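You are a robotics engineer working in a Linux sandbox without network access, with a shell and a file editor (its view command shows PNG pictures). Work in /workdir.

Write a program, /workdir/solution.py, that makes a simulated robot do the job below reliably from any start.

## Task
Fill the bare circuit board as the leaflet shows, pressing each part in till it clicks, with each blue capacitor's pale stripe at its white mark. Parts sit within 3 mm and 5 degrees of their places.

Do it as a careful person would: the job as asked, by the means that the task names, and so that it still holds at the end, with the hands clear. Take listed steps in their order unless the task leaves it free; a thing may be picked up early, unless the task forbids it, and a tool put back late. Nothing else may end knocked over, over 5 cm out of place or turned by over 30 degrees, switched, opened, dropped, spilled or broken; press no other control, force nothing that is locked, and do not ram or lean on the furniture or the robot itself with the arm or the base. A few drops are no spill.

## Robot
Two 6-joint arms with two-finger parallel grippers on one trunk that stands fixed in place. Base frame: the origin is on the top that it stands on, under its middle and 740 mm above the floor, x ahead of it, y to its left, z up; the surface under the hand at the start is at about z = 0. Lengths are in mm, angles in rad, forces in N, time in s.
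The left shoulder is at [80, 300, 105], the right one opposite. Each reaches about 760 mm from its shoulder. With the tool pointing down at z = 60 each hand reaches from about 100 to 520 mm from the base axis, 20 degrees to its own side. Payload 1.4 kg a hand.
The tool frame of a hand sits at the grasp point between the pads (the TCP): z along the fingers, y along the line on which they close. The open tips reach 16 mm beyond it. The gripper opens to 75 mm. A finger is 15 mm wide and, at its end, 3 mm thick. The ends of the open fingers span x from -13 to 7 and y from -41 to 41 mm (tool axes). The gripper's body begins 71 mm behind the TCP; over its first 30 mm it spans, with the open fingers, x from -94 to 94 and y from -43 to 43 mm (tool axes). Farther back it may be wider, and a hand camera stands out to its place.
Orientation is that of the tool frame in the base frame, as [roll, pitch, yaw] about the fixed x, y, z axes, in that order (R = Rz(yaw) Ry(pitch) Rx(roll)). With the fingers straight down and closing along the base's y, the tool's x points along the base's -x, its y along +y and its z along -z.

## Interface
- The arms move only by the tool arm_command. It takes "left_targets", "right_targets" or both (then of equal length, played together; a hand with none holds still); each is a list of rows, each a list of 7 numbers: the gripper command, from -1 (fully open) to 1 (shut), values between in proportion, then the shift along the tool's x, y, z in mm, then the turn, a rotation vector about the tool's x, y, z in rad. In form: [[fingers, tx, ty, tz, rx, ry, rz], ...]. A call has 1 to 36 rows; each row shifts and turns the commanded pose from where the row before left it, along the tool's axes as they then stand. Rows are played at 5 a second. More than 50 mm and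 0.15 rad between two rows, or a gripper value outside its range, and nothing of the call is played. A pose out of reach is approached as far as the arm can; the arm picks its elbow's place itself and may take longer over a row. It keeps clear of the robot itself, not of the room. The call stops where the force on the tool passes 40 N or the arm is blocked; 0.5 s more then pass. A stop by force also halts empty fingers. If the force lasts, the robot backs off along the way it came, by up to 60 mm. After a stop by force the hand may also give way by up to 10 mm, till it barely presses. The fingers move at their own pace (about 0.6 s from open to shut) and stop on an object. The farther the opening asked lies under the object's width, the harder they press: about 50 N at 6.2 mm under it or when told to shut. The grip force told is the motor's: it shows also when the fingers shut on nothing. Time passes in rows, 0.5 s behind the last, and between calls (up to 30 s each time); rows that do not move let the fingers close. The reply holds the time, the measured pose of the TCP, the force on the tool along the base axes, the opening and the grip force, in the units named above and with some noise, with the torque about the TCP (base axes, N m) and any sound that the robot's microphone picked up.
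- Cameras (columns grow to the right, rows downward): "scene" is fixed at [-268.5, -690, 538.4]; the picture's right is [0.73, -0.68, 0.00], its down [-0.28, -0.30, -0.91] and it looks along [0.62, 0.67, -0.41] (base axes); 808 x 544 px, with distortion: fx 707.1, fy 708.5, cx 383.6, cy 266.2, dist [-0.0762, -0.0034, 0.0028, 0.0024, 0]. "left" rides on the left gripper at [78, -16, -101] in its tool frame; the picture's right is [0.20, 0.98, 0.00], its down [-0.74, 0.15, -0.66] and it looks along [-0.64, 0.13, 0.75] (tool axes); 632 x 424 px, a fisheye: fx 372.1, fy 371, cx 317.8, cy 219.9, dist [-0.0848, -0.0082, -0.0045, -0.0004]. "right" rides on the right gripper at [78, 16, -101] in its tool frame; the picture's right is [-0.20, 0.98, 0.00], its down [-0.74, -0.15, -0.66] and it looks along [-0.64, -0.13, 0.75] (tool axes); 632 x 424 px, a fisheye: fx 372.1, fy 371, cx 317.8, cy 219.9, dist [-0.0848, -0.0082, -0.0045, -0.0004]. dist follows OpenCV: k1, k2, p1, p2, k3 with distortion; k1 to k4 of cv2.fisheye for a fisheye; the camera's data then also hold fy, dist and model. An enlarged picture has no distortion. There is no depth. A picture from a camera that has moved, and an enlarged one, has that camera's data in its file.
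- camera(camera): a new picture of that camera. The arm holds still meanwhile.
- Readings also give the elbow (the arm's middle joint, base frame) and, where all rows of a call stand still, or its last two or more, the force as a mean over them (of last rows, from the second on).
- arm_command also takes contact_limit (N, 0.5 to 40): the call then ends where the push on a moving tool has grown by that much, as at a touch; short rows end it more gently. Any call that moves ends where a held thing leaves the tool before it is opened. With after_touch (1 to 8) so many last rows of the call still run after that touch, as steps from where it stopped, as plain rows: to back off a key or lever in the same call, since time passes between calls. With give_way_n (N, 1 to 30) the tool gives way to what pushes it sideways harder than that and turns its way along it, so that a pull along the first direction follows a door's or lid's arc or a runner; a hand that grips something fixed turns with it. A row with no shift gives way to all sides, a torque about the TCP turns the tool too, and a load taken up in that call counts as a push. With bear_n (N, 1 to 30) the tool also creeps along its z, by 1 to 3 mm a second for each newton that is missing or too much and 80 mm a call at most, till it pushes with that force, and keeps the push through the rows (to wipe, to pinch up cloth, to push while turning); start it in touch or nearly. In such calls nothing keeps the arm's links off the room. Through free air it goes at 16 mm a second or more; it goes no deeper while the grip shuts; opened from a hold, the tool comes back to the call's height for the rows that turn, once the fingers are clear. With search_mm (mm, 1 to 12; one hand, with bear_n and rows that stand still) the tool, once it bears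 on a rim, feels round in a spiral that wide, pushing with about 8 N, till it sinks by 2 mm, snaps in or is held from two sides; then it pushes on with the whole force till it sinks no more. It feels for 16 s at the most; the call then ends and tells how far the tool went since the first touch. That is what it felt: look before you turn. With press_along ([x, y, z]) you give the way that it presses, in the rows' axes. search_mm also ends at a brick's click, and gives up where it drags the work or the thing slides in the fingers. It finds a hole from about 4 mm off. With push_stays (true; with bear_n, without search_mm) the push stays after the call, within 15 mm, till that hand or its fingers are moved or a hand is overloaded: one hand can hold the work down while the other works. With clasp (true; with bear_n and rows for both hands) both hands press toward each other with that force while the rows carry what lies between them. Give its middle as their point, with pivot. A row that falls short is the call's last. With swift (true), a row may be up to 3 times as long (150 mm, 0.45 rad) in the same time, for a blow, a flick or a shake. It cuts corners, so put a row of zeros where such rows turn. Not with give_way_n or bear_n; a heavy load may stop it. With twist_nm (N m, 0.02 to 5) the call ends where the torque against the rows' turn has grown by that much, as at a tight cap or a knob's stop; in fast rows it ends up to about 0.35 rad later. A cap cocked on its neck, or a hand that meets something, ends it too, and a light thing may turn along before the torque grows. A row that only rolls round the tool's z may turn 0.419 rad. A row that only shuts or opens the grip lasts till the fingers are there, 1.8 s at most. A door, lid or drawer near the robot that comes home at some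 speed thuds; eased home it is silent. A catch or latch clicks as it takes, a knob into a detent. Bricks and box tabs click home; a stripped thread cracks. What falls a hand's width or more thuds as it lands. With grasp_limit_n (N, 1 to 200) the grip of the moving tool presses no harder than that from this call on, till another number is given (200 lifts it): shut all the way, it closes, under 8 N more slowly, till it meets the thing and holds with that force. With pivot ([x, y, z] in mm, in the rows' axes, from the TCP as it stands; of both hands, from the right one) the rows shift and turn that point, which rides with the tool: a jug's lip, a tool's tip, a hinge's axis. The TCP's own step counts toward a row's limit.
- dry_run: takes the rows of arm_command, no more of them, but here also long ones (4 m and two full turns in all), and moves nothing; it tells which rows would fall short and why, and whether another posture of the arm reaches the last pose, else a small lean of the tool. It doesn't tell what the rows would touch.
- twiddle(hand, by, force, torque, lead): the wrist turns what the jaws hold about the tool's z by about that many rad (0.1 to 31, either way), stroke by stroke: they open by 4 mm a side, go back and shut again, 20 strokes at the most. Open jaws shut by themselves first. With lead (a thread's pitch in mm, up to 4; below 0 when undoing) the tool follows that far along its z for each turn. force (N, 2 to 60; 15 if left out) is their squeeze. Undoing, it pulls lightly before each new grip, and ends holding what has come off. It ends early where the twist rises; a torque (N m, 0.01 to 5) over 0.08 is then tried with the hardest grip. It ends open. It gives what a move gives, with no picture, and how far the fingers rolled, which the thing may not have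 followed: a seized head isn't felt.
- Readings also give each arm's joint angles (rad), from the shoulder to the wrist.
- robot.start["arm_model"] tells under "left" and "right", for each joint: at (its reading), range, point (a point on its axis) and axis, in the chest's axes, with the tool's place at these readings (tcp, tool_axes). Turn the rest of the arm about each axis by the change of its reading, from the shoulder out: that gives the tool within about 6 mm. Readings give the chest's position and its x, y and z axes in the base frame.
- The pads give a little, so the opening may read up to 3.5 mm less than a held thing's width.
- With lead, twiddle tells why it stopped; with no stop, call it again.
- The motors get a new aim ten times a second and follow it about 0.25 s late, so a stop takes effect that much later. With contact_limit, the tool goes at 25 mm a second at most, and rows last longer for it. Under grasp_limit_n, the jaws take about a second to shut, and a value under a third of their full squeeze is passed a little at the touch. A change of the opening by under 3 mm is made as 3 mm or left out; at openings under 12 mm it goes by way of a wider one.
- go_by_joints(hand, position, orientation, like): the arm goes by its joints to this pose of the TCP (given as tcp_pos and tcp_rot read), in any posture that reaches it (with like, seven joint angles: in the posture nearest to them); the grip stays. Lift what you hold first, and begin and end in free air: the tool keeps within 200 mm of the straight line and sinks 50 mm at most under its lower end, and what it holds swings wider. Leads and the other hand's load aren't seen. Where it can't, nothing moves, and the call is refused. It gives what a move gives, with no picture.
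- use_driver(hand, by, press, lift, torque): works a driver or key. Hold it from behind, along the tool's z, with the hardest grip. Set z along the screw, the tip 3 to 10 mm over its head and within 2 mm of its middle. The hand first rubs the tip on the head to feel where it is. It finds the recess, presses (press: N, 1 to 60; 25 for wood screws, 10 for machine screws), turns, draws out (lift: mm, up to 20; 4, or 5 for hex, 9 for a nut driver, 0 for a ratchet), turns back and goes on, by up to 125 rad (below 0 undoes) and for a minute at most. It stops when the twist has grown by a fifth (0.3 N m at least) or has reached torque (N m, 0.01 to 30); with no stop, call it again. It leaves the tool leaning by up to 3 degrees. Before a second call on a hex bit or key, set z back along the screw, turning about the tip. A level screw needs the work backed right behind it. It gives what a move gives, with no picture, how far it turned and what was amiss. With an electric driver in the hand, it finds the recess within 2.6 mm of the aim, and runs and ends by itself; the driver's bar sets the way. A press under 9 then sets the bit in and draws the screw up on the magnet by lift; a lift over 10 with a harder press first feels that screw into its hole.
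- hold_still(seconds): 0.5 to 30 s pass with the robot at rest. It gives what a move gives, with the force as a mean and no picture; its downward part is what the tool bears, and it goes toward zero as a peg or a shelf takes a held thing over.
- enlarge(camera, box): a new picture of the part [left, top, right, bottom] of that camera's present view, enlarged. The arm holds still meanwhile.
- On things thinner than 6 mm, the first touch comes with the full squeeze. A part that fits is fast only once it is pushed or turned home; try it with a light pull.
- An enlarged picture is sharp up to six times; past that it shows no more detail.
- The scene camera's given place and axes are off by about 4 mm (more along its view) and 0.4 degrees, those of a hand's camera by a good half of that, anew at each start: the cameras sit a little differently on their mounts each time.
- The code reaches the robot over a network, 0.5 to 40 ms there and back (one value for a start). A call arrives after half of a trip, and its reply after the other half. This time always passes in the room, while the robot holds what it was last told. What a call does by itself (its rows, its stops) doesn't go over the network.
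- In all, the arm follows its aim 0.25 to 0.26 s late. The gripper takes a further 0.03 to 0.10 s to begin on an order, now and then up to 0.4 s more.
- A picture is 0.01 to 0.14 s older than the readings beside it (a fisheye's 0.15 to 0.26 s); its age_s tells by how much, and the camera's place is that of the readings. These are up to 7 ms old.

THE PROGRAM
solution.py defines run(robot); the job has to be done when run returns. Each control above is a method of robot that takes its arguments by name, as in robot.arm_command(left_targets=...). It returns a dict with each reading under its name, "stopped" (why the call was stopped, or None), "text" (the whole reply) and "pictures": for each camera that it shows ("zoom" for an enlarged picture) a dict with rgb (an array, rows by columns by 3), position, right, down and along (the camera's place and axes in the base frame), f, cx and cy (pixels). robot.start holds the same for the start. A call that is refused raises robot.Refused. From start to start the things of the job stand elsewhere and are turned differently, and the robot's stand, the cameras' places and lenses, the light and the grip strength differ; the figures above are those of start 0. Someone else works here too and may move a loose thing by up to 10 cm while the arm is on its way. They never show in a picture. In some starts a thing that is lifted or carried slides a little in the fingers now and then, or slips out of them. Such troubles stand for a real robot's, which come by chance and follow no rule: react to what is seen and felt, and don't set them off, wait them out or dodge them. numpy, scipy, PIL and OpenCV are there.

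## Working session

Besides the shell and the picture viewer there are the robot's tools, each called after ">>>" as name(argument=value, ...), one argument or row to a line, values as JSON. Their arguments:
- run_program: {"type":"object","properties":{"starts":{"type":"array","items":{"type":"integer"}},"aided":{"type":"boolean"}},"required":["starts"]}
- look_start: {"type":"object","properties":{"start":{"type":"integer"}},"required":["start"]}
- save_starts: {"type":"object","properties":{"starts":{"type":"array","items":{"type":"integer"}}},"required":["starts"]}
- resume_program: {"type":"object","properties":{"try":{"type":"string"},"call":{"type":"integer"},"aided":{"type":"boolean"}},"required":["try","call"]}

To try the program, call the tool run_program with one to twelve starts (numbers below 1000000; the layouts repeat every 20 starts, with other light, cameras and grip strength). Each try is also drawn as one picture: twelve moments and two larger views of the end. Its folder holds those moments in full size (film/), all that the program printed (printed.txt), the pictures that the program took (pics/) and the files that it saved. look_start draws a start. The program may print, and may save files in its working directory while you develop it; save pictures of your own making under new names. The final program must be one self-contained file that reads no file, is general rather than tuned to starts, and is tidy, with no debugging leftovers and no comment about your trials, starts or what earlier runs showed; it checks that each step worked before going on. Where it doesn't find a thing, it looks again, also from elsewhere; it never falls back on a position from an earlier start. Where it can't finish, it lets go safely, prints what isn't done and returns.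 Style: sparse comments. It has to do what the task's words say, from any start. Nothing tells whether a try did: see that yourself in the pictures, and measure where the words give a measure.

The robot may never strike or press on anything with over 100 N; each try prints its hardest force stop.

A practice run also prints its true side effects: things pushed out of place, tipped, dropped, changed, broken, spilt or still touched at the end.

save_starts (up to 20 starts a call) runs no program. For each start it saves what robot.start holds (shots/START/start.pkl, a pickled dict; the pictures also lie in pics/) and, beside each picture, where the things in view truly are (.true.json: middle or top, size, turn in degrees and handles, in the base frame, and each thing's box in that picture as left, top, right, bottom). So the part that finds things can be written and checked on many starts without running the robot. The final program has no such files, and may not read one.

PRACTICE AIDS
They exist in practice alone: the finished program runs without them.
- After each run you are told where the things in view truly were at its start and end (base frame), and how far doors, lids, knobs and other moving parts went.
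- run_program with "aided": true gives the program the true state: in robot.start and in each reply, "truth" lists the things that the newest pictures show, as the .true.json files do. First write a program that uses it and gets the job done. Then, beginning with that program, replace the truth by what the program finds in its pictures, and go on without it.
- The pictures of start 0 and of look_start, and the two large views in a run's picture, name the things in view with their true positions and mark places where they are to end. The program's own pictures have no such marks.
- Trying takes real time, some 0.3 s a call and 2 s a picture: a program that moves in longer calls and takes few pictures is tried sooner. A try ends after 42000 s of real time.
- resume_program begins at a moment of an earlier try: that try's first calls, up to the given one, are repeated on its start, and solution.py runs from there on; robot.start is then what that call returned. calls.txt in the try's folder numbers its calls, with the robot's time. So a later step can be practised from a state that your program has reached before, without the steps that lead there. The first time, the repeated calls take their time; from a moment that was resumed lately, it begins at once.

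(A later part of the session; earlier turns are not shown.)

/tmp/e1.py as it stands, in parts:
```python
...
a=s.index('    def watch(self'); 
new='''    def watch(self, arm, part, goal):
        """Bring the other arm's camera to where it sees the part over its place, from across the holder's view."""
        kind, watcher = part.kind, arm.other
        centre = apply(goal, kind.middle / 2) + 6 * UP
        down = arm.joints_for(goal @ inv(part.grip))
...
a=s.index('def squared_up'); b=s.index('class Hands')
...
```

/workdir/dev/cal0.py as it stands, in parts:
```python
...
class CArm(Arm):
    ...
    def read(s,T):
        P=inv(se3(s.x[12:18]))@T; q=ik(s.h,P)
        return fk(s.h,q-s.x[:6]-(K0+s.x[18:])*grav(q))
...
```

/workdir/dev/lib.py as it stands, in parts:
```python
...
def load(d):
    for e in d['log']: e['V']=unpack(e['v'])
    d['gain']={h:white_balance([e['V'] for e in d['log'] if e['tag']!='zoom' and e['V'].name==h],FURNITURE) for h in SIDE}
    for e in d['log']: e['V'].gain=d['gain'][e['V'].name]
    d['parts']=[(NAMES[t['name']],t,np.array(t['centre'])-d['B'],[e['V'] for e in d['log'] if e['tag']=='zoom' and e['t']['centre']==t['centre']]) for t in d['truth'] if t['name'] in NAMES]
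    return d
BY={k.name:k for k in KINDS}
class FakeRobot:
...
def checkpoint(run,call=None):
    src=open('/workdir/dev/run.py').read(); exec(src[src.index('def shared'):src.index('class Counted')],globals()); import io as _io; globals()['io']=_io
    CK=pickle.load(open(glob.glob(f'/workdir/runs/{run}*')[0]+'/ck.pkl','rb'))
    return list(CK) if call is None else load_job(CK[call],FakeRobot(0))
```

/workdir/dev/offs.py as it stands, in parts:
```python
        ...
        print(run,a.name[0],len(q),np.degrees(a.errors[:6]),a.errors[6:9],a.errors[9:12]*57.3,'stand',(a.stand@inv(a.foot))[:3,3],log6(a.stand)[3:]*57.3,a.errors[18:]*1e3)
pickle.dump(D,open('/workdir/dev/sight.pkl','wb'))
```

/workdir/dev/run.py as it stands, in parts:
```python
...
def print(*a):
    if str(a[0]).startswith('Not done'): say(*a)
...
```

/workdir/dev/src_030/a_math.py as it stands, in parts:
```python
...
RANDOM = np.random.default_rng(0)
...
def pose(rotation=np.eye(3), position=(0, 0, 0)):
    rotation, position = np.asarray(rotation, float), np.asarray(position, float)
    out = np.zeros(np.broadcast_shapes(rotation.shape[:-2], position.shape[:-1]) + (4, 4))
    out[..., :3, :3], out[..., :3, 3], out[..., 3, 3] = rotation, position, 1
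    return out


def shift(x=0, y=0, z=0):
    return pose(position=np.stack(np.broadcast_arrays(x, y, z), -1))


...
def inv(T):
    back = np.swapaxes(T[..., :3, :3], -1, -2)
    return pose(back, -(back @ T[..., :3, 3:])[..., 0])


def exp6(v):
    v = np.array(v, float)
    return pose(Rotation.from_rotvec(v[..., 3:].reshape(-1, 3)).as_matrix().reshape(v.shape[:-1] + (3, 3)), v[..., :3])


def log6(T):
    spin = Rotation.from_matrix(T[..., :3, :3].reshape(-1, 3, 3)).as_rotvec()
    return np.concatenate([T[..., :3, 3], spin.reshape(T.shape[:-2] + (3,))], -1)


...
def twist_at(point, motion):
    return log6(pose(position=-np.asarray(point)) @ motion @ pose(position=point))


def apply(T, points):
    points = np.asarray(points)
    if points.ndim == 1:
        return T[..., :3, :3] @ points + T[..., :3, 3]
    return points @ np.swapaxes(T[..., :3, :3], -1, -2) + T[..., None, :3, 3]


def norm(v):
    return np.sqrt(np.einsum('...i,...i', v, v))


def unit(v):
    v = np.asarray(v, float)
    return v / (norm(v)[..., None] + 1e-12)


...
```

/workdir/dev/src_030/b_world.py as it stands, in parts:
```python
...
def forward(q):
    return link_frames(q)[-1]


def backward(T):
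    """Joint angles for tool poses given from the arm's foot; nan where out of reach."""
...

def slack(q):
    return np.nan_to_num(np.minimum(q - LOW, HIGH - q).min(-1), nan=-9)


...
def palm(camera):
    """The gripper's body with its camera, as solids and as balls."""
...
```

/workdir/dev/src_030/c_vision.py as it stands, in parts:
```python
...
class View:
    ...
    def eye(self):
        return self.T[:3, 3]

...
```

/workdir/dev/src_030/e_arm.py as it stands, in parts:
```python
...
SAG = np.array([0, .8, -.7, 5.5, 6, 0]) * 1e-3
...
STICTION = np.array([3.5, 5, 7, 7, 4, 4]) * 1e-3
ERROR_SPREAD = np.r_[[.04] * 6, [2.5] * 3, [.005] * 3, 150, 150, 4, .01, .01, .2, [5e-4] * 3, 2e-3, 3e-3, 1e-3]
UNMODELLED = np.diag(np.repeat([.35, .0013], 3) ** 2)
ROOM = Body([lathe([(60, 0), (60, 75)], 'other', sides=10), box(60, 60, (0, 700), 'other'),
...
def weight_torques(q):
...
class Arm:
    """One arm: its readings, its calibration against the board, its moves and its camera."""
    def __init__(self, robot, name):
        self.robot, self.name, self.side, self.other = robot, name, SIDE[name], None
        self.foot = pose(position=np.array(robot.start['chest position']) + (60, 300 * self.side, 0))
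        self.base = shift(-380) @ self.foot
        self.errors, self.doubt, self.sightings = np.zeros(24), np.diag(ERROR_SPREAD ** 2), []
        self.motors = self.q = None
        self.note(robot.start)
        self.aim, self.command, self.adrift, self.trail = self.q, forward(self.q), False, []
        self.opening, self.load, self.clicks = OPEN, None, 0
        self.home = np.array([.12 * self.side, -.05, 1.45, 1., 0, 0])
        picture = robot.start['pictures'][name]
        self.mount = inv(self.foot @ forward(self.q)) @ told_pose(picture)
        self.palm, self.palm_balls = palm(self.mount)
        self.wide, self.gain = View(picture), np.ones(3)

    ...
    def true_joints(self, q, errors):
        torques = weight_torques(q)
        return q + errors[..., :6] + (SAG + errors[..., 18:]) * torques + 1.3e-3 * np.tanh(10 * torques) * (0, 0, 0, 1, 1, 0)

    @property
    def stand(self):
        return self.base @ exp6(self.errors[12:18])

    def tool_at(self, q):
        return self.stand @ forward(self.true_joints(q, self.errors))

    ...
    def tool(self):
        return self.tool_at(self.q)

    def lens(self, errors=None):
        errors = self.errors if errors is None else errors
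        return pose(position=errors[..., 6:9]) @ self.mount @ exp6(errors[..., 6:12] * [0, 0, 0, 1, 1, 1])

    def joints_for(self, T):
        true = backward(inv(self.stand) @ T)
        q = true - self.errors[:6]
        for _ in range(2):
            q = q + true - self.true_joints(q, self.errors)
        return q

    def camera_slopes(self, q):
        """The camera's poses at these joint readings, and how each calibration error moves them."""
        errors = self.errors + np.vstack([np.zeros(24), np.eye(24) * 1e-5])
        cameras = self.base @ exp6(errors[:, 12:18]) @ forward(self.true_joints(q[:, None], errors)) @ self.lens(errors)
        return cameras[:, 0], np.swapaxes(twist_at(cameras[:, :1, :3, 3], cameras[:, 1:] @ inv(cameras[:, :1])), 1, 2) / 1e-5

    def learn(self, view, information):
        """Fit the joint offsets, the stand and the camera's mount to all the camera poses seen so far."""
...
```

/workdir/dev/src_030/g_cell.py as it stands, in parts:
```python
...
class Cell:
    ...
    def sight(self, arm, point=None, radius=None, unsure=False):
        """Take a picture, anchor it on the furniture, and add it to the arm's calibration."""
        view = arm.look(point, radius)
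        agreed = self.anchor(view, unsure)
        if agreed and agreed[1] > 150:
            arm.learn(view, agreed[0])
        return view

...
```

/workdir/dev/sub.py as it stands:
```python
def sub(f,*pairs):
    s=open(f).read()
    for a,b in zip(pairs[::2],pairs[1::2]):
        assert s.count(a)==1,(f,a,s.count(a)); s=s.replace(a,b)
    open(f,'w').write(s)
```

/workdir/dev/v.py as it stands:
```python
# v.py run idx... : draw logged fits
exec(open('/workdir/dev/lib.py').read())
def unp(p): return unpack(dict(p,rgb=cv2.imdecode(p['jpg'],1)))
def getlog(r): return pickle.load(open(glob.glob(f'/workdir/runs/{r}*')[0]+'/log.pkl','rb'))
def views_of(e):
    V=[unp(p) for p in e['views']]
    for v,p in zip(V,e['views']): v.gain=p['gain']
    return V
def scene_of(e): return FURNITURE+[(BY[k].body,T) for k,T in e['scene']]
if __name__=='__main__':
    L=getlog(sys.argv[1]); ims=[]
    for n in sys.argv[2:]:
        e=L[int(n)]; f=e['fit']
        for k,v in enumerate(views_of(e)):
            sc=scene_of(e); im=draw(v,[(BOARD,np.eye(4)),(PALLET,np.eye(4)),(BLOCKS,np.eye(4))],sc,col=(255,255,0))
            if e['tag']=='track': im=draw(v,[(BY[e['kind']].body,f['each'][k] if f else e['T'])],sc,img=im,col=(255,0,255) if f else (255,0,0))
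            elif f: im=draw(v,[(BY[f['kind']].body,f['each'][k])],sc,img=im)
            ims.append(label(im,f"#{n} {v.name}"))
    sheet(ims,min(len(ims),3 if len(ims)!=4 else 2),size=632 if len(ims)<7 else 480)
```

```bash
cd /workdir && cat > dev/offs3.py <<'EOF'
exec(open('/workdir/dev/v.py').read().split("if __name__")[0])
np.set_printoptions(precision=1,suppress=True,linewidth=220)
run='030_start102'; j=checkpoint(run,checkpoint(run)[-1]); a=j.arms[1]
M=[m for m in pickle.load(open(f'runs/{run}/moves.pkl','rb')) if m[1]=='right']; L=getlog(run)
calls={int(l.split()[0]):float(l.split()[1]) for l in open(f'runs/{run}/calls.txt') if l.split()[0].isdigit()}
def tail(m):
    P=forward(m[2])[:,:3,3]; return m[0],len(P),'dur %.1f'%(calls[m[0]]-calls[m[0]-1]),[(P[k]-P[-1]).round() for k in (-7,-6,-5) if len(P)>=-k],np.degrees(m[2][-1]-m[2][-5]).round() if len(P)>4 else ''
for n,e in enumerate(L):
    if e['tag']=='track' and e['fit'] and e['views'][0]['name']=='right' and len(e['views'])==1:
        d=(e['fit']['each'][0]-e['T'])[:3,3]
        if norm(d)>5: print('pick',n,'cam err',-d,*tail([m for m in M if m[0]<e['call']][-1]))
q,seen,W=map(np.array,zip(*a.sightings))
cams,sl=a.camera_slopes(q); tool=seen@inv(a.lens()); miss=twist_at(tool[:,:3,3],seen@inv(cams))
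for k in (43,46,49,51,62,59,67,58,57):
    m=min(M,key=lambda m:norm(m[3]-q[k])); print(k,miss[k,:3],*tail(m))
EOF
python dev/offs3.py; cat runs/030_start102/pics/$(ls runs/030_start102/pics | grep json | sed -n 100p); ls runs/030_start102/pics | wc -l
```

```text
pick 20 cam err [-9.6  6.3 -3.5] 217 32 dur 30.2 [array([12., -6., 86.]), array([10., -4., 56.]), array([ 6., -2., 27.])] [ 1.  4. -2.  3. -2.  4.]
pick 22 cam err [-10.5   5.5  -3.1] 231 16 dur 30.2 [array([ 3., -4.,  6.]), array([ 3., -3.,  4.]), array([ 2., -1.,  2.])] [ 1.  3. -6.  6. -1.  6.]
pick 24 cam err [-6.5  1.8 -3.2] 248 9 dur 28.6 [array([-11.,   3.,   5.]), array([-7.,  2.,  3.]), array([-4.,  1.,  2.])] [-0.  3. -5.  4.  2.  7.]
pick 73 cam err [-15.6   5.2   0.4] 516 12 dur 6.6 [array([  3.,   3., 100.]), array([ 4.,  3., 66.]), array([ 3.,  2., 33.])] [0. 3. 1. 0. 0. 0.]
pick 75 cam err [-13.    4.   -2.2] 530 22 dur 10.9 [array([ -1., -17.,   1.]), array([ -2., -12.,   0.]), array([-1., -6.,  0.])] [ 1.  1. -2.  1. -2. -7.]
pick 77 cam err [-11.2   2.9  -1.3] 544 15 dur 10.4 [array([-16.,  -6.,   6.]), array([-11.,  -4.,   4.]), array([-6., -2.,  2.])] [-0.  1. -2.  1. -1. -7.]
pick 79 cam err [-15.4   5.   -2. ] 558 10 dur 9.1 [array([ 12., -11.,  13.]), array([11., -5.,  8.]), array([ 7., -2.,  3.])] [ 2.  5. -9.  7. -5.  3.]
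pick 81 cam err [-11.9   3.9  -1.8] 572 18 dur 10.8 [array([-10.,  -4.,   0.]), array([-7., -3., -0.]), array([-4., -1., -0.])] [-0.  1. -2.  1. -0. -7.]
pick 83 cam err [-14.7   4.8  -1.9] 586 10 dur 9.2 [array([ 2., -9., 23.]), array([ 5., -4., 15.]), array([ 4., -1.,  7.])] [  2.   6. -10.   8.  -5.   3.]
pick 85 cam err [-17.    5.3  -2.5] 606 6 dur 10.5 [array([ 0.,  6., 17.]), array([1., 4., 9.])] [ 1.  5. -8.  6. -2.  4.]
pick 87 cam err [-14.1   4.6  -2.2] 621 18 dur 10.6 [array([-5., -5.,  1.]), array([-3., -3.,  0.]), array([-2., -1.,  0.])] [-0.  1. -3.  2. -0. -7.]
pick 89 cam err [-12.6   3.8  -2.2] 635 13 dur 9.9 [array([-0., 10., 33.]), array([ 0.,  7., 21.]), array([ 0.,  4., 11.])] [-0.  3. -4.  3.  1.  6.]
43 [-1.6  0.1  0. ] 522 7 dur 2.1 [array([ -3., -75.,   3.]), array([  0., -50.,   0.]), array([  1., -25.,  -1.])] [ 5.  2. -4.  2. -7. -1.]
46 [-5.   1.1 -1.1] 548 20 dur 4.6 [array([  5.,  -0., -11.]), array([ 4., -1., -7.]), array([ 2., -1., -4.])] [-0. -1.  0.  1.  1.  7.]
49 [-3.9  0.8 -0.2] 564 28 dur 6.3 [array([-19.,  -3.,  -4.]), array([-13.,  -2.,  -3.]), array([-7., -1., -1.])] [-1.  1. -1.  0.  1. -7.]
51 [-1.7 -0.2 -0.6] 578 31 dur 6.9 [array([ -6., -27.,   4.]), array([ -4., -19.,   3.]), array([ -1., -10.,   2.])] [ 1.  2. -2.  1. -1.  7.]
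62 [-4.7  1.1 -1. ] 818 7 dur 1.9 [array([ 0., -0., 24.]), array([ 0., -0., 16.]), array([ 0., -0.,  8.])] [ 0. -0.  2. -2.  0. -0.]
59 [-0.2 -0.5  0.1] 641 30 dur 6.7 [array([ -3., -19.,  -2.]), array([ -1., -13.,  -2.]), array([-1., -7., -1.])] [ 1.  1. -1.  0. -1.  7.]
67 [0.1 0.1 0.5] 1122 7 dur 1.9 [array([ 0., -0., 25.]), array([ 0., -0., 16.]), array([ 0., -0.,  8.])] [ 0.  0.  2. -2.  0. -0.]
58 [-0.4  0.1 -0.1] 639 13 dur 3.2 [array([ -2.,  19., -30.]), array([ -2.,  13., -20.]), array([ -1.,   7., -10.])] [-1. -2.  2. -1.  2. -6.]
57 [-0.3 -0.2  0.2] 627 5 dur 1.7 [array([-9.,  9., 28.])] [-2.  2.  2. -3.  1. -2.]
{"position": [349.0, -493.6, 260.6], "right": [0.2485, -0.9139, -0.321], "down": [-0.8829, -0.35, 0.3127], "along": [-0.3982, 0.2057, -0.894], "f": 1397.8, "cx": 645.9, "cy": 907.2, "age_s": 0.21}714
```

```bash
cd /workdir && cat > dev/offs4.py <<'EOF'
exec(open('/workdir/dev/v.py').read().split("if __name__")[0])
np.set_printoptions(precision=1,suppress=True,linewidth=220)
run='030_start102'; j=checkpoint(run,checkpoint(run)[-1]); a=j.arms[1]
M=[m for m in pickle.load(open(f'runs/{run}/moves.pkl','rb')) if m[1]=='right']; L=getlog(run)
for n in (20,22,24,73,75,77,79,85):
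    e=L[n]; m=[m for m in M if m[0]<e['call']][-1]; v=views_of(e)[0]
    K=a.tool_at(m[3])@a.lens(); T0=v.T
    print(n,'pic vs readings',twist_at(v.eye,v.T@inv(K))*np.repeat([1,57.3],3),'F',m[4],'lag',(m[3]-m[2][-1])*1e3)
EOF
python dev/offs4.py; ls runs/030_start102 runs/030_start102/film; grep -n "^51[4-9] \|^21[5-9] " runs/030_start102/calls.txt
```

```text
20 pic vs readings [-0.1 -0.7 -0.   0.   0.  -0.2] F [-3.8  1.2 -1.9] lag [-0.8 -4.8  4.6 -4.1  0.4 -5. ]
22 pic vs readings [-0.4 -0.8 -0.2  0.   0.1 -0.2] F [ 3.5 -0.1  1.4] lag [ -2.2   2.8 -10.9   5.    5.1  -3.7]
24 pic vs readings [-0.1  1.  -0.5 -0.  -0.   0.1] F [-2.   1.2 -0.4] lag [-0.8 -1.5 -4.   3.1 -6.5 -6.3]
73 pic vs readings [ 0.8 -0.7 -0.5 -0.   0.  -0.1] F [-1.2 -0.8  0. ] lag [ -4.2   2.9 -12.8   7.4   3.8  -0.3]
75 pic vs readings [ 0.8 -0.2 -0.2  0.  -0.  -0.1] F [-0.5 -0.7 -0.2] lag [-5.6 -2.9 -4.3  1.4 10.1  4.3]
77 pic vs readings [-0.8  0.8 -0.2  0.   0.   0.2] F [-0.2 -1.1 -1.1] lag [  1.9   7.7 -23.4  12.7   1.2  -1.4]
79 pic vs readings [ 0.8 -0.5 -0.3  0.   0.  -0.2] F [-1.8 -2.3 -0.1] lag [ -3.4   1.4 -10.    6.3   3.9  -5.2]
85 pic vs readings [ 0.7 -0.4 -0.1  0.1  0.  -0.1] F [-1.5 -0.9 -0.2] lag [ -4.6   1.9 -10.7   3.3   2.8  -5.8]
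runs/030_start102:
calls.txt
ck.pkl
film
film.png
log.pkl
moves.pkl
pics
printed.txt
solution.py
trace.txt

runs/030_start102/film:
00_0s.png
01_57s.png
02_112s.png
03_194s.png
04_317s.png
05_522s.png
06_875s.png
07_1080s.png
08_1335s.png
09_1649s.png
10_2028s.png
11_2373s.png
215:215 489.4 s arm_command
216:216 491.3 s arm_command
217:217 521.5 s arm_command
218:218 521.5 s enlarge
219:219 523.3 s arm_command
514:514 1123.9 s arm_command
515:515 1125.8 s arm_command
516:516 1132.4 s arm_command
517:517 1132.4 s enlarge
518:518 1134.2 s arm_command
519:519 1135.7 s arm_command
```

View /workdir/runs/030_start102/film.png

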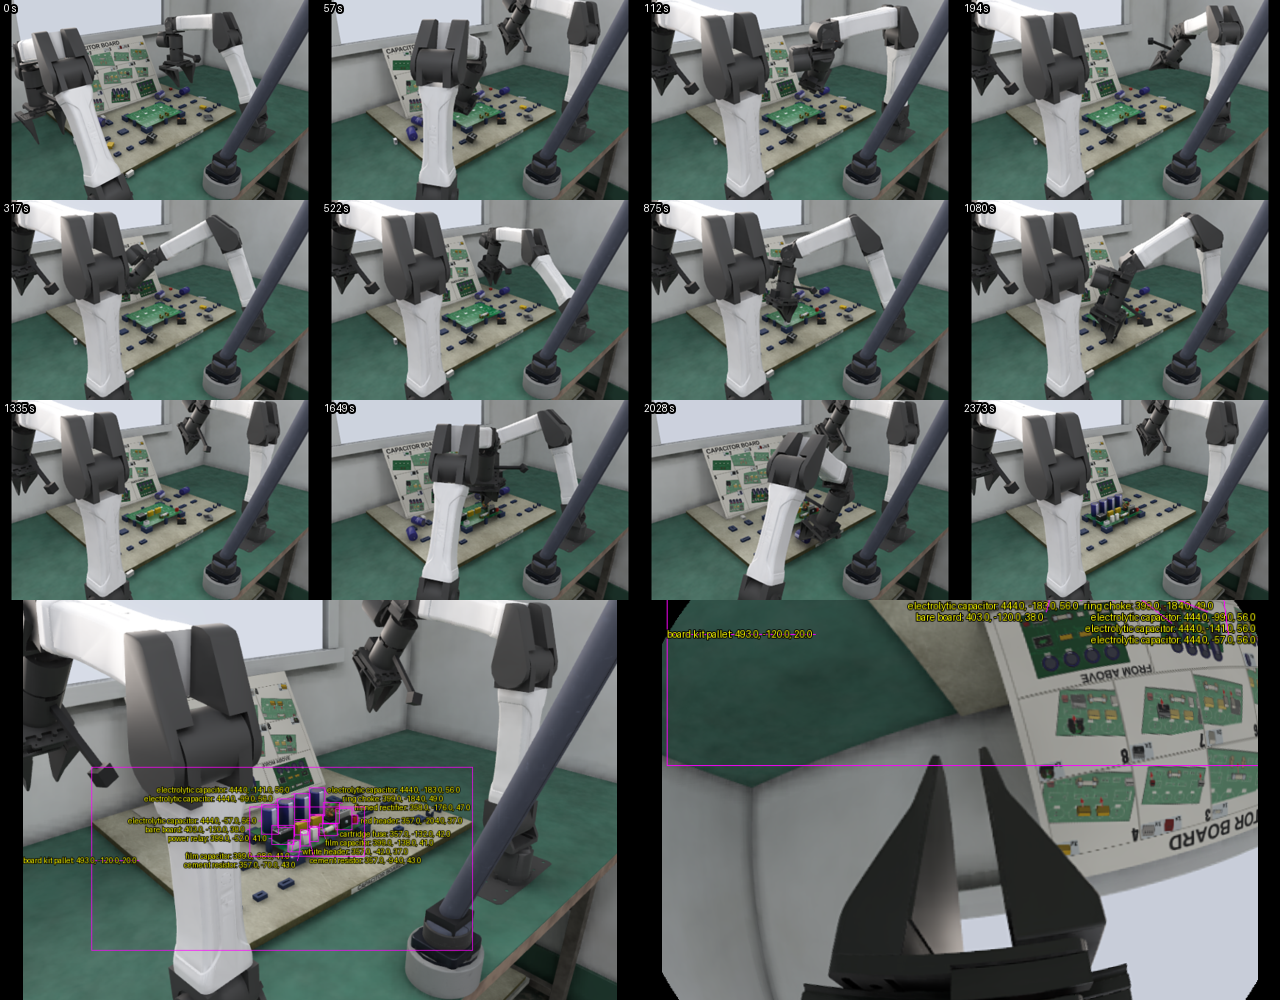

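```bash
cd /workdir && python - <<'EOF'
import cv2,numpy as np
d='runs/030_start102/film/'
a=cv2.imread(d+'05_522s.png'); b=cv2.imread(d+'08_1335s.png'); print(a.shape)
m=np.dstack([cv2.cvtColor(a,cv2.COLOR_BGR2GRAY),cv2.cvtColor(b,cv2.COLOR_BGR2GRAY),cv2.cvtColor(b,cv2.COLOR_BGR2GRAY)])
cv2.imwrite('a.png',cv2.resize(np.hstack([a,m]),None,fx=1.1,fy=1.1))
EOF
```

```text
(400, 640, 3)
```

View /workdir/a.png

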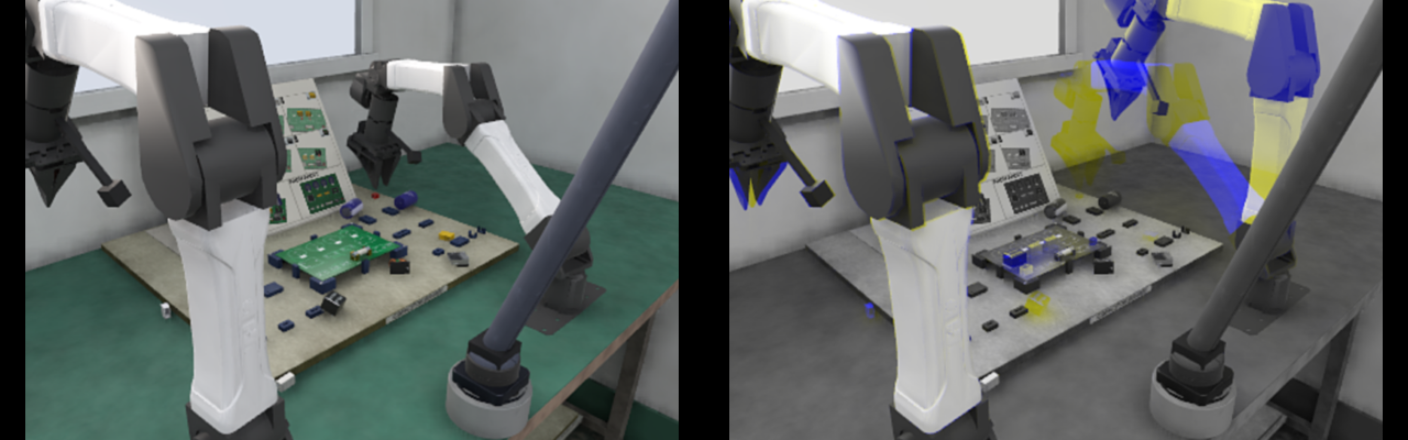

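```bash
cd /workdir && cat > dev/fade.py <<'EOF'
exec(open('/workdir/dev/v.py').read().split("if __name__")[0])
from scipy.optimize import least_squares
np.set_printoptions(precision=2,suppress=True,linewidth=220)
D=pickle.load(open('dev/sight.pkl','rb'))
BOARDS={'29':(403,30),'46':(353,30),'47':(403,-20),'100':(353,-70),'101':(353,-70),'102':(403,-120),'103':(403,-20)}
def jac(q):
    T=forward(q); return np.swapaxes(twist_at(T[:,None,:3,3],forward(q[:,None]+1e-5*np.eye(6))@inv(T)[:,None]),1,2)/1e-5
def sag(q,e):
    t=weight_torques(q); return (SAG+e[18:24])*t+1.3e-3*np.tanh(10*t)*(0,0,0,1,1,0)
def model(variant,d,B,e,cap,J):
    q=d['q']; lens=pose(position=e[6:9])@d['mount']@exp6(e[6:12]*[0,0,0,1,1,1]); base=shift(-B[0],-B[1])@d['foot']
    if variant=='base': return base@exp6(e[12:18])@forward(q+e[:6]+sag(q,e))@lens
    base=base@exp6(np.r_[0,0,0,e[15:18]]) 
    dq=np.linalg.solve(J,np.broadcast_to(np.r_[e[12:15],0,0,0],q.shape)[...,None])[...,0]
    size=np.abs(dq).max(1) if 'inf' in variant else norm(dq)
    s=np.minimum(1,cap/np.maximum(size,1e-9))[:,None]
    if 'lin' in variant: q2=q+s*dq
    if 'clip' in variant: q2=q+np.clip(dq,-cap,cap)
    if 'exact' in variant: q2=np.nan_to_num(backward(pose(position=s*e[12:15])@forward(q)))
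    if 'shift' in variant: return base@pose(position=s*e[12:15])@forward(q+e[:6]+sag(q,e))@lens
    return base@forward(q2+e[:6]+sag(q2,e))@lens
def fit(variant,name,cap0=.14,free=True):
    d=D[name]; B=BOARDS[name.split('start')[1][:-1]]; J=jac(d['q']); Lw=np.swapaxes(np.linalg.cholesky(d['W']+1e-9*np.eye(6)),1,2)
    e0=d['errors'].copy(); e0[12:15]=(d['stand']@inv(d['foot']))[:3,3]+(*B,0); e0[15:18]=log6(d['stand'])[3:]
    spread=ERROR_SPREAD.copy(); spread[14]=10; spread[17]=.02
    def res(x):
        cams=model(variant,d,B,x[:24],x[24] if free else cap0,J); m=twist_at(cams[:,:3,3],d['seen']@inv(cams))
        return np.r_[(Lw@m[...,None]).ravel(),x[:24]/spread,(x[24]-cap0)/.1]
    o=least_squares(res,np.r_[e0,cap0],x_scale=np.r_[spread.clip(0,3),.03],loss='soft_l1',f_scale=3)
    return o
if __name__=='__main__':
  for name in ('030_start102r','029_start29l','030_start100r','029_start47r','030_start102l','030_start101l'):
    print(name,len(D[name]['q']),end=' ')
    for v in ('base','shift inf','lin inf','lin 2','clip','exact inf'):
        o=fit(v,name,.2 if '2' in v else .14); print(f'| {v}: {2*o.cost:.0f} cap {o.x[24]:.3f}',end=' ')
    print()
EOF
sed -i 's/^exec(open(.\/workdir\/dev\/v.py.).read().split("if __name__")\[0\])/_n=__name__; &; __name__=_n/' dev/fade.py; python dev/fade.py; grep -h "bare board" -A3 shots/9/pics/000_scene.true.json | head -3 | cut -c1-100
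```

```text
030_start102r 68 | base: 676 cap 0.140 | shift inf: 501 cap 0.135 | lin inf: 480 cap 0.146 | lin 2: 493 cap 0.191 | clip: 596 cap 0.167 | exact inf: 633 cap 0.137 
029_start29l 42 | base: 548 cap 0.140 | shift inf: 479 cap 0.149 | lin inf: 326 cap 0.166 | lin 2: 347 cap 0.244 | clip: 383 cap 0.182 | exact inf: 513 cap 0.151 
030_start100r 34 | base: 201 cap 0.140 | shift inf: 201 cap 0.140 | lin inf: 197 cap 0.140 | lin 2: 197 cap 0.200 | clip: 197 cap 0.140 | exact inf: 210 cap 0.140 
029_start47r 77 | base: 456 cap 0.140 | shift inf: 456 cap 0.133 | lin inf: 469 cap 0.132 | lin 2: 469 cap 0.197 | clip: 470 cap 0.140 | exact inf: 512 cap 0.134 
030_start102l 44 | base: 334 cap 0.140 | shift inf: 334 cap 0.140 | lin inf: 309 cap 0.140 | lin 2: 309 cap 0.200 | clip: 309 cap 0.140 | exact inf: 326 cap 0.140 
030_start101l 47 | base: 270 cap 0.140 | shift inf: 270 cap 0.140 | lin inf: 266 cap 0.140 | lin 2: 266 cap 0.200 | clip: 266 cap 0.140 | exact inf: 296 cap 0.140 
{"time_s": 0.0, "things": [{"name": "cartridge fuse", "centre": [204.0, -201.0, 15.0], "size": [38.0
```

```bash
cd /workdir && cat > dev/fade2.py <<'EOF'
__name__='x'; exec(open('/workdir/dev/fade.py').read())
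def model(v,d,B,e,cap,J):
    q=d['q']; lens=pose(position=e[6:9])@d['mount']@exp6(e[6:12]*[0,0,0,1,1,1]); base=shift(-B[0],-B[1])@d['foot']
    c=np.broadcast_to(np.r_[e[12:15],0,0,0],q.shape).copy()
    if 'stand' in v: base=base@exp6(np.r_[0,0,0,e[15:18]])
    if 'twist' in v:
        c[:,3:]=e[15:18]; c[:,:3]+=np.cross(e[15:18],forward(q)[:,:3,3])
    if 'turn' in v: c[:,3:]=e[15:18]
    if 'Jd' in v: J=jac(q+e[:6])
    dq=np.linalg.solve(J,c[...,None])[...,0]
    s=np.minimum(1,cap/np.maximum(np.abs(dq).max(1),1e-9))[:,None]; q2=q+s*dq
    return base@forward(q2+e[:6]+sag(q if 'sq' in v else q2,e))@lens
tot={}; out={}
for name in D:
    print(name[4:],len(D[name]['q']),end=' ')
    for v in ('stand','twist','turn','none','stand Jd','stand sq'):
        o=fit(v,name,.15,False); print(f'| {v}: {2*o.cost:.0f}',end=' '); tot[v]=tot.get(v,0)+2*o.cost; out[name,v]=o.x
    print()
print(tot); pickle.dump(out,open('/tmp/fade.pkl','wb'))
EOF
python dev/fade2.py
```

```text
start29l 42 | stand: 362 | twist: 299 | turn: 569 | none: 1098 | stand Jd: 453 | stand sq: 363 
start29r 50 | stand: 247 | twist: 251 | turn: 719 | none: 1821 | stand Jd: 245 | stand sq: 247 
start46l 44 | stand: 189 | twist: 189 | turn: 229 | none: 312 | stand Jd: 195 | stand sq: 190 
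start46r 53 | stand: 239 | twist: 238 | turn: 435 | none: 750 | stand Jd: 239 | stand sq: 239 
start47l 72 | stand: 358 | twist: 357 | turn: 596 | none: 972 | stand Jd: 358 | stand sq: 359 
start47r 77 | stand: 470 | twist: 434 | turn: 1137 | none: 2285 | stand Jd: 493 | stand sq: 469 
start100l 38 | stand: 117 | twist: 115 | turn: 168 | none: 339 | stand Jd: 122 | stand sq: 116 
start100r 34 | stand: 197 | twist: 174 | turn: 542 | none: 1262 | stand Jd: 221 | stand sq: 192 
start101l 47 | stand: 266 | twist: 253 | turn: 519 | none: 1235 | stand Jd: 264 | stand sq: 264 
start101r 43 | stand: 206 | twist: 200 | turn: 478 | none: 1008 | stand Jd: 208 | stand sq: 206 
start102l 44 | stand: 309 | twist: 309 | turn: 447 | none: 800 | stand Jd: 324 | stand sq: 307 
start102r 68 | stand: 484 | twist: 311 | turn: 1187 | none: 2692 | stand Jd: 596 | stand sq: 477 
start103l 55 | stand: 248 | twist: 245 | turn: 467 | none: 957 | stand Jd: 243 | stand sq: 248 
start103r 56 | stand: 289 | twist: 275 | turn: 892 | none: 2485 | stand Jd: 286 | stand sq: 290 
{'stand': np.float64(3980.1174494276047), 'twist': np.float64(3649.2032838669784), 'turn': np.float64(8385.336699242409), 'none': np.float64(18016.45429882376), 'stand Jd': np.float64(4246.273822892472), 'stand sq': np.float64(3967.511310013929)}
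```

```bash
cd /workdir && cat > dev/fade3.py <<'EOF'
__name__='x'; exec(open('/workdir/dev/fade2.py').read().split('tot={}')[0])
out=pickle.load(open('/tmp/fade.pkl','rb'))
for name in ('030_start102r','029_start29l','030_start100r','029_start47r'):
    o=fit('twist',name,.15,True); print(name,2*o.cost,o.x[24])
E=np.array([out[n,'twist'] for n in D])
for n,e in zip(D,E): print(n[4:].ljust(10),np.degrees(e[:6]),e[6:9].round(1),e[12:15].round(1),np.degrees(e[15:18]),(e[18:24]*1e3).round(1))
# compensation as seen at a point of the work area
P=np.array([330,0,-60.]); C=E[:,12:15]+np.cross(E[:,15:18],P)
for k in range(3):
    A=np.c_[np.degrees(E[:,1:6]),np.ones(len(E))]; w,*_=np.linalg.lstsq(A,C[:,k],rcond=None); print(k,w,'rms',(A@w-C[:,k]).std())
for k in range(3):
    A=np.c_[np.degrees(E[:,3:6]),np.ones(len(E))]; w,*_=np.linalg.lstsq(A,C[:,k],rcond=None); print(k,w,'rms',(A@w-C[:,k]).std())
EOF
python dev/fade3.py
```

```text
030_start102r 310.7428755106827 0.14981855070007058
029_start29l 297.0776976300614 0.15337809139363523
030_start100r 173.67752661440426 0.15
029_start47r 434.2154594917437 0.15
start29l   [ 0.69  0.43  0.26  4.9   1.05 -3.61] [ 0.   1.7 -0.9] [21.4 -5.5 -3.7] [-0.4  -1.05 -0.62] [ 0.  -0.1  0.5 -0.4 -2.7  0. ]
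start29r   [ 0.34  0.42  0.88 -1.41 -1.69 -1.03] [-2.4 -0.1  1.8] [-2.3  1.5  0.8] [ 0.12 -1.38  0.08] [-0.   0.1  0.5 -0.3  3.5  0. ]
start46l   [ 0.59 -0.15 -0.66  0.83 -2.89  0.19] [-0.5 -1.2 -0.2] [ 0.3  3.7 -2.2] [ 0.19 -0.15  0.15] [-0.  -0.1  0.8 -1.   1.   0. ]
start46r   [ 0.07 -0.04  0.13  0.13 -0.14  0.77] [ 2.2 -1.4 -0.7] [ 0.9  0.4 -0.8] [ 0.01 -0.64  0.02] [ 0.  -0.1  0.9 -1.3  1.9  0. ]
start47l   [-0.17  0.16 -0.19  1.09  1.17 -1.41] [-1.2  1.2  0.5] [ 3.8 -3.1 -1.7] [-0.13 -0.74 -0.04] [-0.  -0.   1.1 -0.3  0.5  0. ]
start47r   [-0.1   0.47 -0.05  3.66  0.72 -0.92] [-1.7  0.9  0.1] [16.3 -1.2 -2.2] [-0.05 -1.16 -0.02] [ 0.  -0.   1.8 -0.9  1.   0. ]
start100l  [ 0.15 -0.24  0.33 -2.14 -0.74 -2.48] [ 0.8  1.  -3.7] [-7.6 -1.6  0.8] [ 0.05 -0.44  0.04] [-0.  -0.1  0.6 -1.7  0.1  0. ]
start100r  [ 0.36  0.86  0.37  4.39 -0.73 -1.5 ] [-3.7 -0.6  1.9] [18.9 -3.  -3.8] [ 0.22 -1.62  0.09] [ 0.  -0.1  0.2  1.4  0.7  0. ]
start101l  [-0.27  0.12  0.73  2.92  1.18 -0.73] [ 2.7  1.4 -1.7] [14.2 -1.7 -3.5] [-0.1  -1.05 -0.07] [-0.  -0.2  0.1 -0.6  1.   0. ]
start101r  [ 0.27  0.35  0.39 -0.46 -1.37  1.72] [ 0.1  0.6 -2.1] [-0.5  2.7 -0.5] [ 0.03 -1.04  0.07] [ 0.  -0.2  0.6 -0.4  3.2  0. ]
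start102l  [ 0.09  0.21 -0.12  3.24  0.32  1.06] [ 2.4 -1.5 -4.1] [12.1 -1.5 -3.4] [-0.06 -0.72  0.02] [-0.  -0.1  0.5 -0.4  2.1  0. ]
start102r  [ 1.33  0.67  0.33  5.52 -0.52 -2.92] [-5.1 -1.   4.6] [24.6 -0.3 -4.7] [-0.08 -1.43 -1.25] [ 0.  -0.2  0.9  0.1 -0.2  0. ]
start103l  [ 0.6   0.12 -0.06 -1.13 -2.43  1.64] [-1.1  1.  -2. ] [-3.8  3.3  0.8] [ 0.17 -0.68  0.15] [ 0.  -0.1  1.2 -1.6 -0.2  0. ]
start103r  [-0.48  0.72 -0.1  -0.03  2.38 -1.78] [-0.   0.9  1.7] [-0.3 -3.8 -1. ] [-0.26 -1.31 -0.12] [-0.  -0.   0.9 -0.3  1.3  0. ]
0 [ 1.84  3.88  4.05 -0.03 -0.06  0.56] rms 0.6054073959095756
1 [-0.12 -0.17 -0.51 -1.09  1.27  0.19] rms 1.1794537594852252
2 [ 6.6   2.4  -0.75  0.02 -0.01  2.56] rms 0.6062537683445922
0 [ 4.09 -0.   -0.37  1.43] rms 1.7409315922830972
1 [-0.51 -1.09  1.29  0.15] rms 1.1819909584977195
2 [-0.42  0.18 -0.32  4.16] rms 2.2387461594107982
```

```bash
cd /workdir
cat > /tmp/ed.py <<'EOF'
exec(open('dev/sub.py').read())
sub('src/b_world.py',
'''def slack(q):
''',
'''def joint_rates(q, twist):
    """The joints' changes for a small motion of the tool about the arm's foot; the arm's plane is the complex plane."""
    swing, lift, elbow, wrist, lean, _ = np.moveaxis(q, -1, 0)
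    pitch = np.exp(-1j * (lift + elbow + wrist - np.pi))
    upper, fore, hand = 264j * np.exp(-1j * lift), (245j - 60) * np.exp(-1j * (lift + elbow)), -74j * pitch
    centre = 20 + upper + fore + hand
    move, spin = ((twist[..., k] + 1j * twist[..., k + 1]) * np.exp(-1j * swing) for k in (0, 3))
    yaw = (spin.real * centre.imag - move.imag) / centre.real
    tilt = (spin.real + 1j * yaw) / pitch
    roll = tilt.imag / np.cos(lean)
    nod = spin.imag + np.sin(lean) * roll
    rest = 1j * move.real - twist[..., Z] + spin.imag * centre - nod * hand
    first, second = (rest / fore).imag / (upper / fore).imag, (rest / upper).imag / (fore / upper).imag
    return np.stack([twist[..., 5] - yaw, first, second - first, nod - second, tilt.real, roll], -1)


def slack(q):
''')
sub('src/e_arm.py',
'''ERROR_SPREAD = np.r_[[.04] * 6, [2.5] * 3, [.005] * 3, 150, 150, 4, .01, .01, .2, [5e-4] * 3, 2e-3, 3e-3, 1e-3]
''',
'''# The errors of an arm: its joints' offsets, its camera's mount, the controller's own correction, its sag, and its foot's place.
ERROR_SPREAD = np.r_[[.04] * 6, [2.5] * 3, [.005] * 3, 2, 3, 4, .01, .02, .015, [5e-4] * 3, 2e-3, 3e-3, 1e-3, 150, 150]
''',
'''np.zeros(24), np.diag(ERROR_SPREAD ** 2), []''','''0 * ERROR_SPREAD, np.diag(ERROR_SPREAD ** 2), []''',
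'''        torques = weight_torques(q)
        return q + errors[..., :6] + (SAG + errors[..., 18:]) * torques + 1.3e-3 * np.tanh(10 * torques) * (0, 0, 0, 1, 1, 0)

    @property
    def stand(self):
        return self.base @ exp6(self.errors[12:18])
''',
'''        """The controller makes up for the offsets by one motion of the tool, as far as a small change of the joints gives it."""
        change = joint_rates(q, errors[..., 12:18] + (errors[..., 2:3] + errors[..., 3:4]) * (232, 0, 0, 0, 0, 0))
        q = q + change / np.maximum(np.abs(change).max(-1, keepdims=True) / .15, 1)
        torques = weight_torques(q)
        return q + errors[..., :6] + (SAG + errors[..., 18:24]) * torques + 1.3e-3 * np.tanh(10 * torques) * (0, 0, 0, 1, 1, 0)

    @property
    def stand(self):
        return shift(*self.errors[24:]) @ self.base
''',
'''        for _ in range(2):
            q = q + true - self.true_joints(q, self.errors)''',
'''        for _ in range(3 if q.size > 3000 else 7):
            q = q + true - self.true_joints(q, self.errors)''',
'''        errors = self.errors + np.vstack([np.zeros(24), np.eye(24) * 1e-5])
        cameras = self.base @ exp6(errors[:, 12:18]) @ forward(''',
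'''        errors = self.errors + 1e-5 * np.eye(len(self.errors) + 1, len(self.errors), -1)
        cameras = shift(*errors[:, 24:].T) @ self.base @ forward(''')
EOF
python /tmp/ed.py; ./build.sh; cat dev/lib.py | sed -n 1,60p | cut -c1-220
```

```text
import glob,pickle,time,sys,os,json
exec(''.join(open(f).read() for f in sorted(glob.glob('/workdir/src/*.py'))))
np.set_printoptions(precision=2,suppress=True,linewidth=170)
def draw(view,items,scene=(),k=1,img=None,col=(255,0,255)):
    im=cv2.resize(view.rgb,None,fx=k,fy=k,interpolation=cv2.INTER_CUBIC) if img is None else img
    for body,T in items:
        p,al,ac,ln,br=shown_edges(view,body,T,list(scene))
        if not len(p): continue
        a=(view.project(p-al*ln[:,None]*.22)+.5)*k-.5; b=(view.project(p+al*ln[:,None]*.22)+.5)*k-.5
        for u,v in zip(a,b): cv2.line(im,tuple(np.int32(u*16)),tuple(np.int32(v*16)),col,1,cv2.LINE_AA,4)
    return im
def sheet(ims,cols,path='/workdir/a.png',size=None):
    if size: ims=[cv2.resize(i,None,fx=size/max(i.shape[:2]),fy=size/max(i.shape[:2]),interpolation=cv2.INTER_AREA) for i in ims]
    H=max(i.shape[0] for i in ims); W=max(i.shape[1] for i in ims); out=np.zeros((H*-(-len(ims)//cols),W*cols,3),np.uint8)
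    for n,i in enumerate(ims): out[n//cols*H:n//cols*H+i.shape[0],n%cols*W:n%cols*W+i.shape[1]]=i
    cv2.imwrite(path,out[...,::-1])
def label(im,s):
    im=np.ascontiguousarray(im); cv2.putText(im,s,(5,22),0,.7,(0,0,0),4); cv2.putText(im,s,(5,22),0,.7,(255,255,0),1); return im
MOUNT0={'left':exp6([78.22,-16.54,-100.32,-.5991,-.4891,1.3027]),'right':exp6([78.15,16.23,-100.26,-.5132,-.6329,1.6892])}
def old_view(d,e):
    B=d['B'].copy(); B[2,3]=0; v=e['v']; h=v['h']
    V=View(dict(rgb=v['rgb'],f=v['f'],fy=v['fy'],cx=v['cx'],cy=v['cy'],model=v['model'],dist=v['d']),inv(B)@v['T'])
    tool=V.T@inv(shift(*d['x'][h][6:9])@MOUNT0[h]@exp6([0,0,0,*d['x'][h][9:12]]))
    tool=inv(V.T)@tool; V.riding=[(FINGERS[s],tool@shift(y=s*v['w']/2)) for s in(1,-1)]+[(palm(MOUNT0[h])[0],tool)]
    return V
def unpack(p):
    V=View(dict(rgb=p['rgb'],f=p['focus'][0],fy=p['focus'][1],cx=p['middle'][0],cy=p['middle'][1],model='fisheye' if p['bend'] is not None else None,dist=p['bend']),p['T'])
    V.middle=p['middle']+(0 if p['bend'] is not None or 'new' in p else np.array([.6,1.5])*p['focus']/372/1.1); V.sureness=p['sureness']; V.name=p['name']; other='left' if V.name=='right' else 'right'
    V.riding=list(zip([FINGERS[1],FINGERS[-1],RAILS],p['riding'])); V.standing=list(zip(LINKS[:2]+LINKS+[FINGERS[1],FINGERS[-1],PALM[other]],p['standing']))
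    return V
PALM={h:palm(MOUNT0[h])[0] for h in SIDE}
NAMES={'cartridge fuse':FUSE,'white header':WHITE,'red header':RED,'film capacitor':FILM,'power relay':RELAY,'cement resistor':RESISTOR,'finned rectifier':RECTIFIER,'ring choke':CHOKE,'electrolytic capacitor':CAPACITOR}
def datasets():
    for f in sorted(glob.glob('/workdir/runs/01[78]_start*/log.pkl')+glob.glob('/workdir/runs/0*_start*/survey.pkl')):
        d=pickle.load(open(f,'rb')); d['id']=f.split('/')[-2].split('start')[1]; yield d
def load(d):
    for e in d['log']: e['V']=unpack(e['v'])
    d['gain']={h:white_balance([e['V'] for e in d['log'] if e['tag']!='zoom' and e['V'].name==h],FURNITURE) for h in SIDE}
    for e in d['log']: e['V'].gain=d['gain'][e['V'].name]
    d['parts']=[(NAMES[t['name']],t,np.array(t['centre'])-d['B'],[e['V'] for e in d['log'] if e['tag']=='zoom' and e['t']['centre']==t['centre']]) for t in d['truth'] if t['name'] in NAMES]
    return d
BY={k.name:k for k in KINDS}
class FakeRobot:
    def __init__(s,n=0): s.start=pickle.load(open(f'/workdir/shots/{n}/start.pkl','rb'))
def restore(f,n=0):
    d=pickle.load(open(f,'rb')); c=Cell(FakeRobot(n))
    for a in c.arms: vars(a).update(d['arms'][a.name]); a.q=a.aim=a.home; a.opening=a.width=0; a.palm,a.palm_balls=palm(a.mount)
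    c.loose=[Part(BY[k],resting(BY[k],T,FURNITURE)) for k,T,q in d['loose']]; c.surveyed=True
    d['B']=np.array([t for t in d['truth'] if t['name']=='bare board'][0]['centre'][:2]+[0])
    return c,d
def checkpoint(run,call=None):
    src=open('/workdir/dev/run.py').read(); exec(src[src.index('def shared'):src.index('class Counted')],globals()); import io as _io; globals()['io']=_io
    CK=pickle.load(open(glob.glob(f'/workdir/runs/{run}*')[0]+'/ck.pkl','rb'))
    return list(CK) if call is None else load_job(CK[call],FakeRobot(0))
```

```bash
cd /workdir && cat > dev/fade4.py <<'EOF'
exec(open('/workdir/dev/v.py').read().split("if __name__")[0])
np.set_printoptions(precision=1,suppress=True,linewidth=220)
D=pickle.load(open('dev/sight.pkl','rb'))
q=RANDOM.uniform([-1,-.8,.7,-1.2,-1.2,-2],[1,1,2.8,1.2,1.2,2],(5,6)); c=np.array([20,-5,3,.01,-.02,.015])
print(np.abs((backward(exp6(1e-4*c)@forward(q))-q)/1e-4-joint_rates(q,c)).max())
def refit(name,n=None):
    d=D[name]; a=Arm(FakeRobot(0),'left' if name[-1]=='l' else 'right'); a.foot=d['foot']; a.base=shift(-380)@a.foot; a.mount=d['mount']; a.palm,a.palm_balls=palm(a.mount)
    class V: pass
    for k in range(n or len(d['q'])):
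        v=V(); v.q,v.T=d['q'][k],d['seen'][k]; W=d['W'][k]; a.learn(v,W@np.linalg.inv(np.eye(6)-UNMODELLED@W))
    return a
if __name__=='__main__' or 1:
  A={}
  for name,d in D.items():
    out=[]
    for n in (8,20,None):
        a=refit(name,n); cams,_=a.camera_slopes(d['q']); tool=d['seen']@inv(a.lens()); m=norm(twist_at(tool[:,:3,3],d['seen']@inv(cams))[:,:3])
        out.append('med %.1f top %s'%(np.median(m),np.sort(m)[-3:]))
    print(name[4:].ljust(10),*out,(a.stand@inv(a.foot))[:2,3],sep=' | '); A[name]=a.errors
  pickle.dump(A,open('/tmp/errors.pkl','wb'))
  a=refit('030_start102r'); L=getlog('030_start102'); j=checkpoint('030_start102',515).arms[1]
  M=[m for m in pickle.load(open(f'runs/030_start102/moves.pkl','rb')) if m[1]=='right']
  for n in (20,22,24,73,75,77,79,85):
    e=L[n]; m=[m for m in M if m[0]<e['call']][-1]; v=views_of(e)[0]; seen=apply(inv(v.T),apply(e['fit']['each'][0],BY[e['kind']].middle))
    K=a.tool_at(m[3])@a.lens(); P=apply(inv(K),apply(e['T'],BY[e['kind']].middle)); print(n,'off the ray',norm(np.cross(P,unit(seen))).round(1),end='; ')
  q=RANDOM.uniform([-1,-.8,.6,-1.4,-1.4,-2],[1,1,2.9,1.4,1.4,2],(20000,6)); T=a.tool_at(q); q=q[T[:,2,3]>20]; T=a.tool_at(q)
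  for qq,TT in ((q,T),(q[:400],T[:400])):
    t=time.time(); r=a.joints_for(TT); t=time.time()-t; e=norm((a.tool_at(r)-TT)[:,:3,3]); print('\n',len(qq),t,np.isnan(e).mean(),np.nanpercentile(e,[50,90,99,100]).round(3)*10,'/10')
EOF
python dev/fade4.py
```

```text
62831.853072931364
start29l   | med 0.7 top [1.9 2.5 3.5] | med 0.6 top [1.9 2.6 2.7] | med 0.6 top [1.4 2.1 2.2] | [-403.6  -31.1]
start29r   | med 0.6 top [1.2 1.6 1.9] | med 0.5 top [1.4 1.8 1.9] | med 0.5 top [1.4 1.6 1.7] | [-405.5  -25.3]
start46l   | med 0.6 top [1.4 1.6 1.7] | med 0.5 top [1.  1.  1.2] | med 0.5 top [0.9 1.  1. ] | [-353.2  -30.2]
start46r   | med 0.5 top [1.3 1.5 2.3] | med 0.5 top [1.2 1.4 2.1] | med 0.5 top [1.2 1.4 1.9] | [-353.1  -30.1]
start47l   | med 0.8 top [1.4 1.4 1.9] | med 0.6 top [1.2 1.4 1.8] | med 0.6 top [1.2 1.4 1.6] | [-403.8   19.2]
start47r   | med 0.8 top [1.7 1.7 1.9] | med 0.6 top [1.6 1.9 2.6] | med 0.5 top [1.3 1.4 1.6] | [-400.8   18.1]
start100l  | med 0.5 top [1.1 1.2 1.4] | med 0.5 top [0.9 0.9 1.1] | med 0.4 top [0.9 0.9 1. ] | [-350.9   69.5]
start100r  | med 0.6 top [1.6 1.7 2.1] | med 0.5 top [1.4 1.5 1.6] | med 0.5 top [1.2 1.4 1.6] | [-352.6   69.1]
start101l  | med 0.6 top [1.3 1.4 1.5] | med 0.6 top [1.4 1.5 1.6] | med 0.6 top [1.3 1.3 1.4] | [-353.1   71.1]
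start101r  | med 0.7 top [1.1 1.3 1.4] | med 0.5 top [1.  1.2 1.3] | med 0.5 top [0.8 0.9 1. ] | [-352.1   71.6]
start102l  | med 0.8 top [1.6 1.7 2.9] | med 0.7 top [1.3 1.4 3. ] | med 0.7 top [1.3 1.4 2.5] | [-404.3  119.3]
start102r  | med 0.6 top [1.9 2.  2.5] | med 0.7 top [1.7 1.7 2. ] | med 0.6 top [1.3 1.7 1.8] | [-402.8  119.6]
start103l  | med 0.5 top [1.6 1.9 2.4] | med 0.5 top [1.3 1.7 2.3] | med 0.5 top [1.4 1.5 1.8] | [-403.    24.8]
start103r  | med 0.5 top [1.6 1.6 2. ] | med 0.4 top [1.4 1.5 1.6] | med 0.4 top [1.3 1.3 1.3] | [-404.    17.2]
20 off the ray 0.8; 22 off the ray 0.5; 24 off the ray 2.4; 73 off the ray 0.9; 75 off the ray 0.6; 77 off the ray 1.7; 79 off the ray 0.5; 85 off the ray 0.6; 
 16003 0.022243261337280273 0.0 [  0.1   0.7   5.3 130.4] /10

 400 0.00194549560546875 0.0 [0.  0.  0.1 8.2] /10
```

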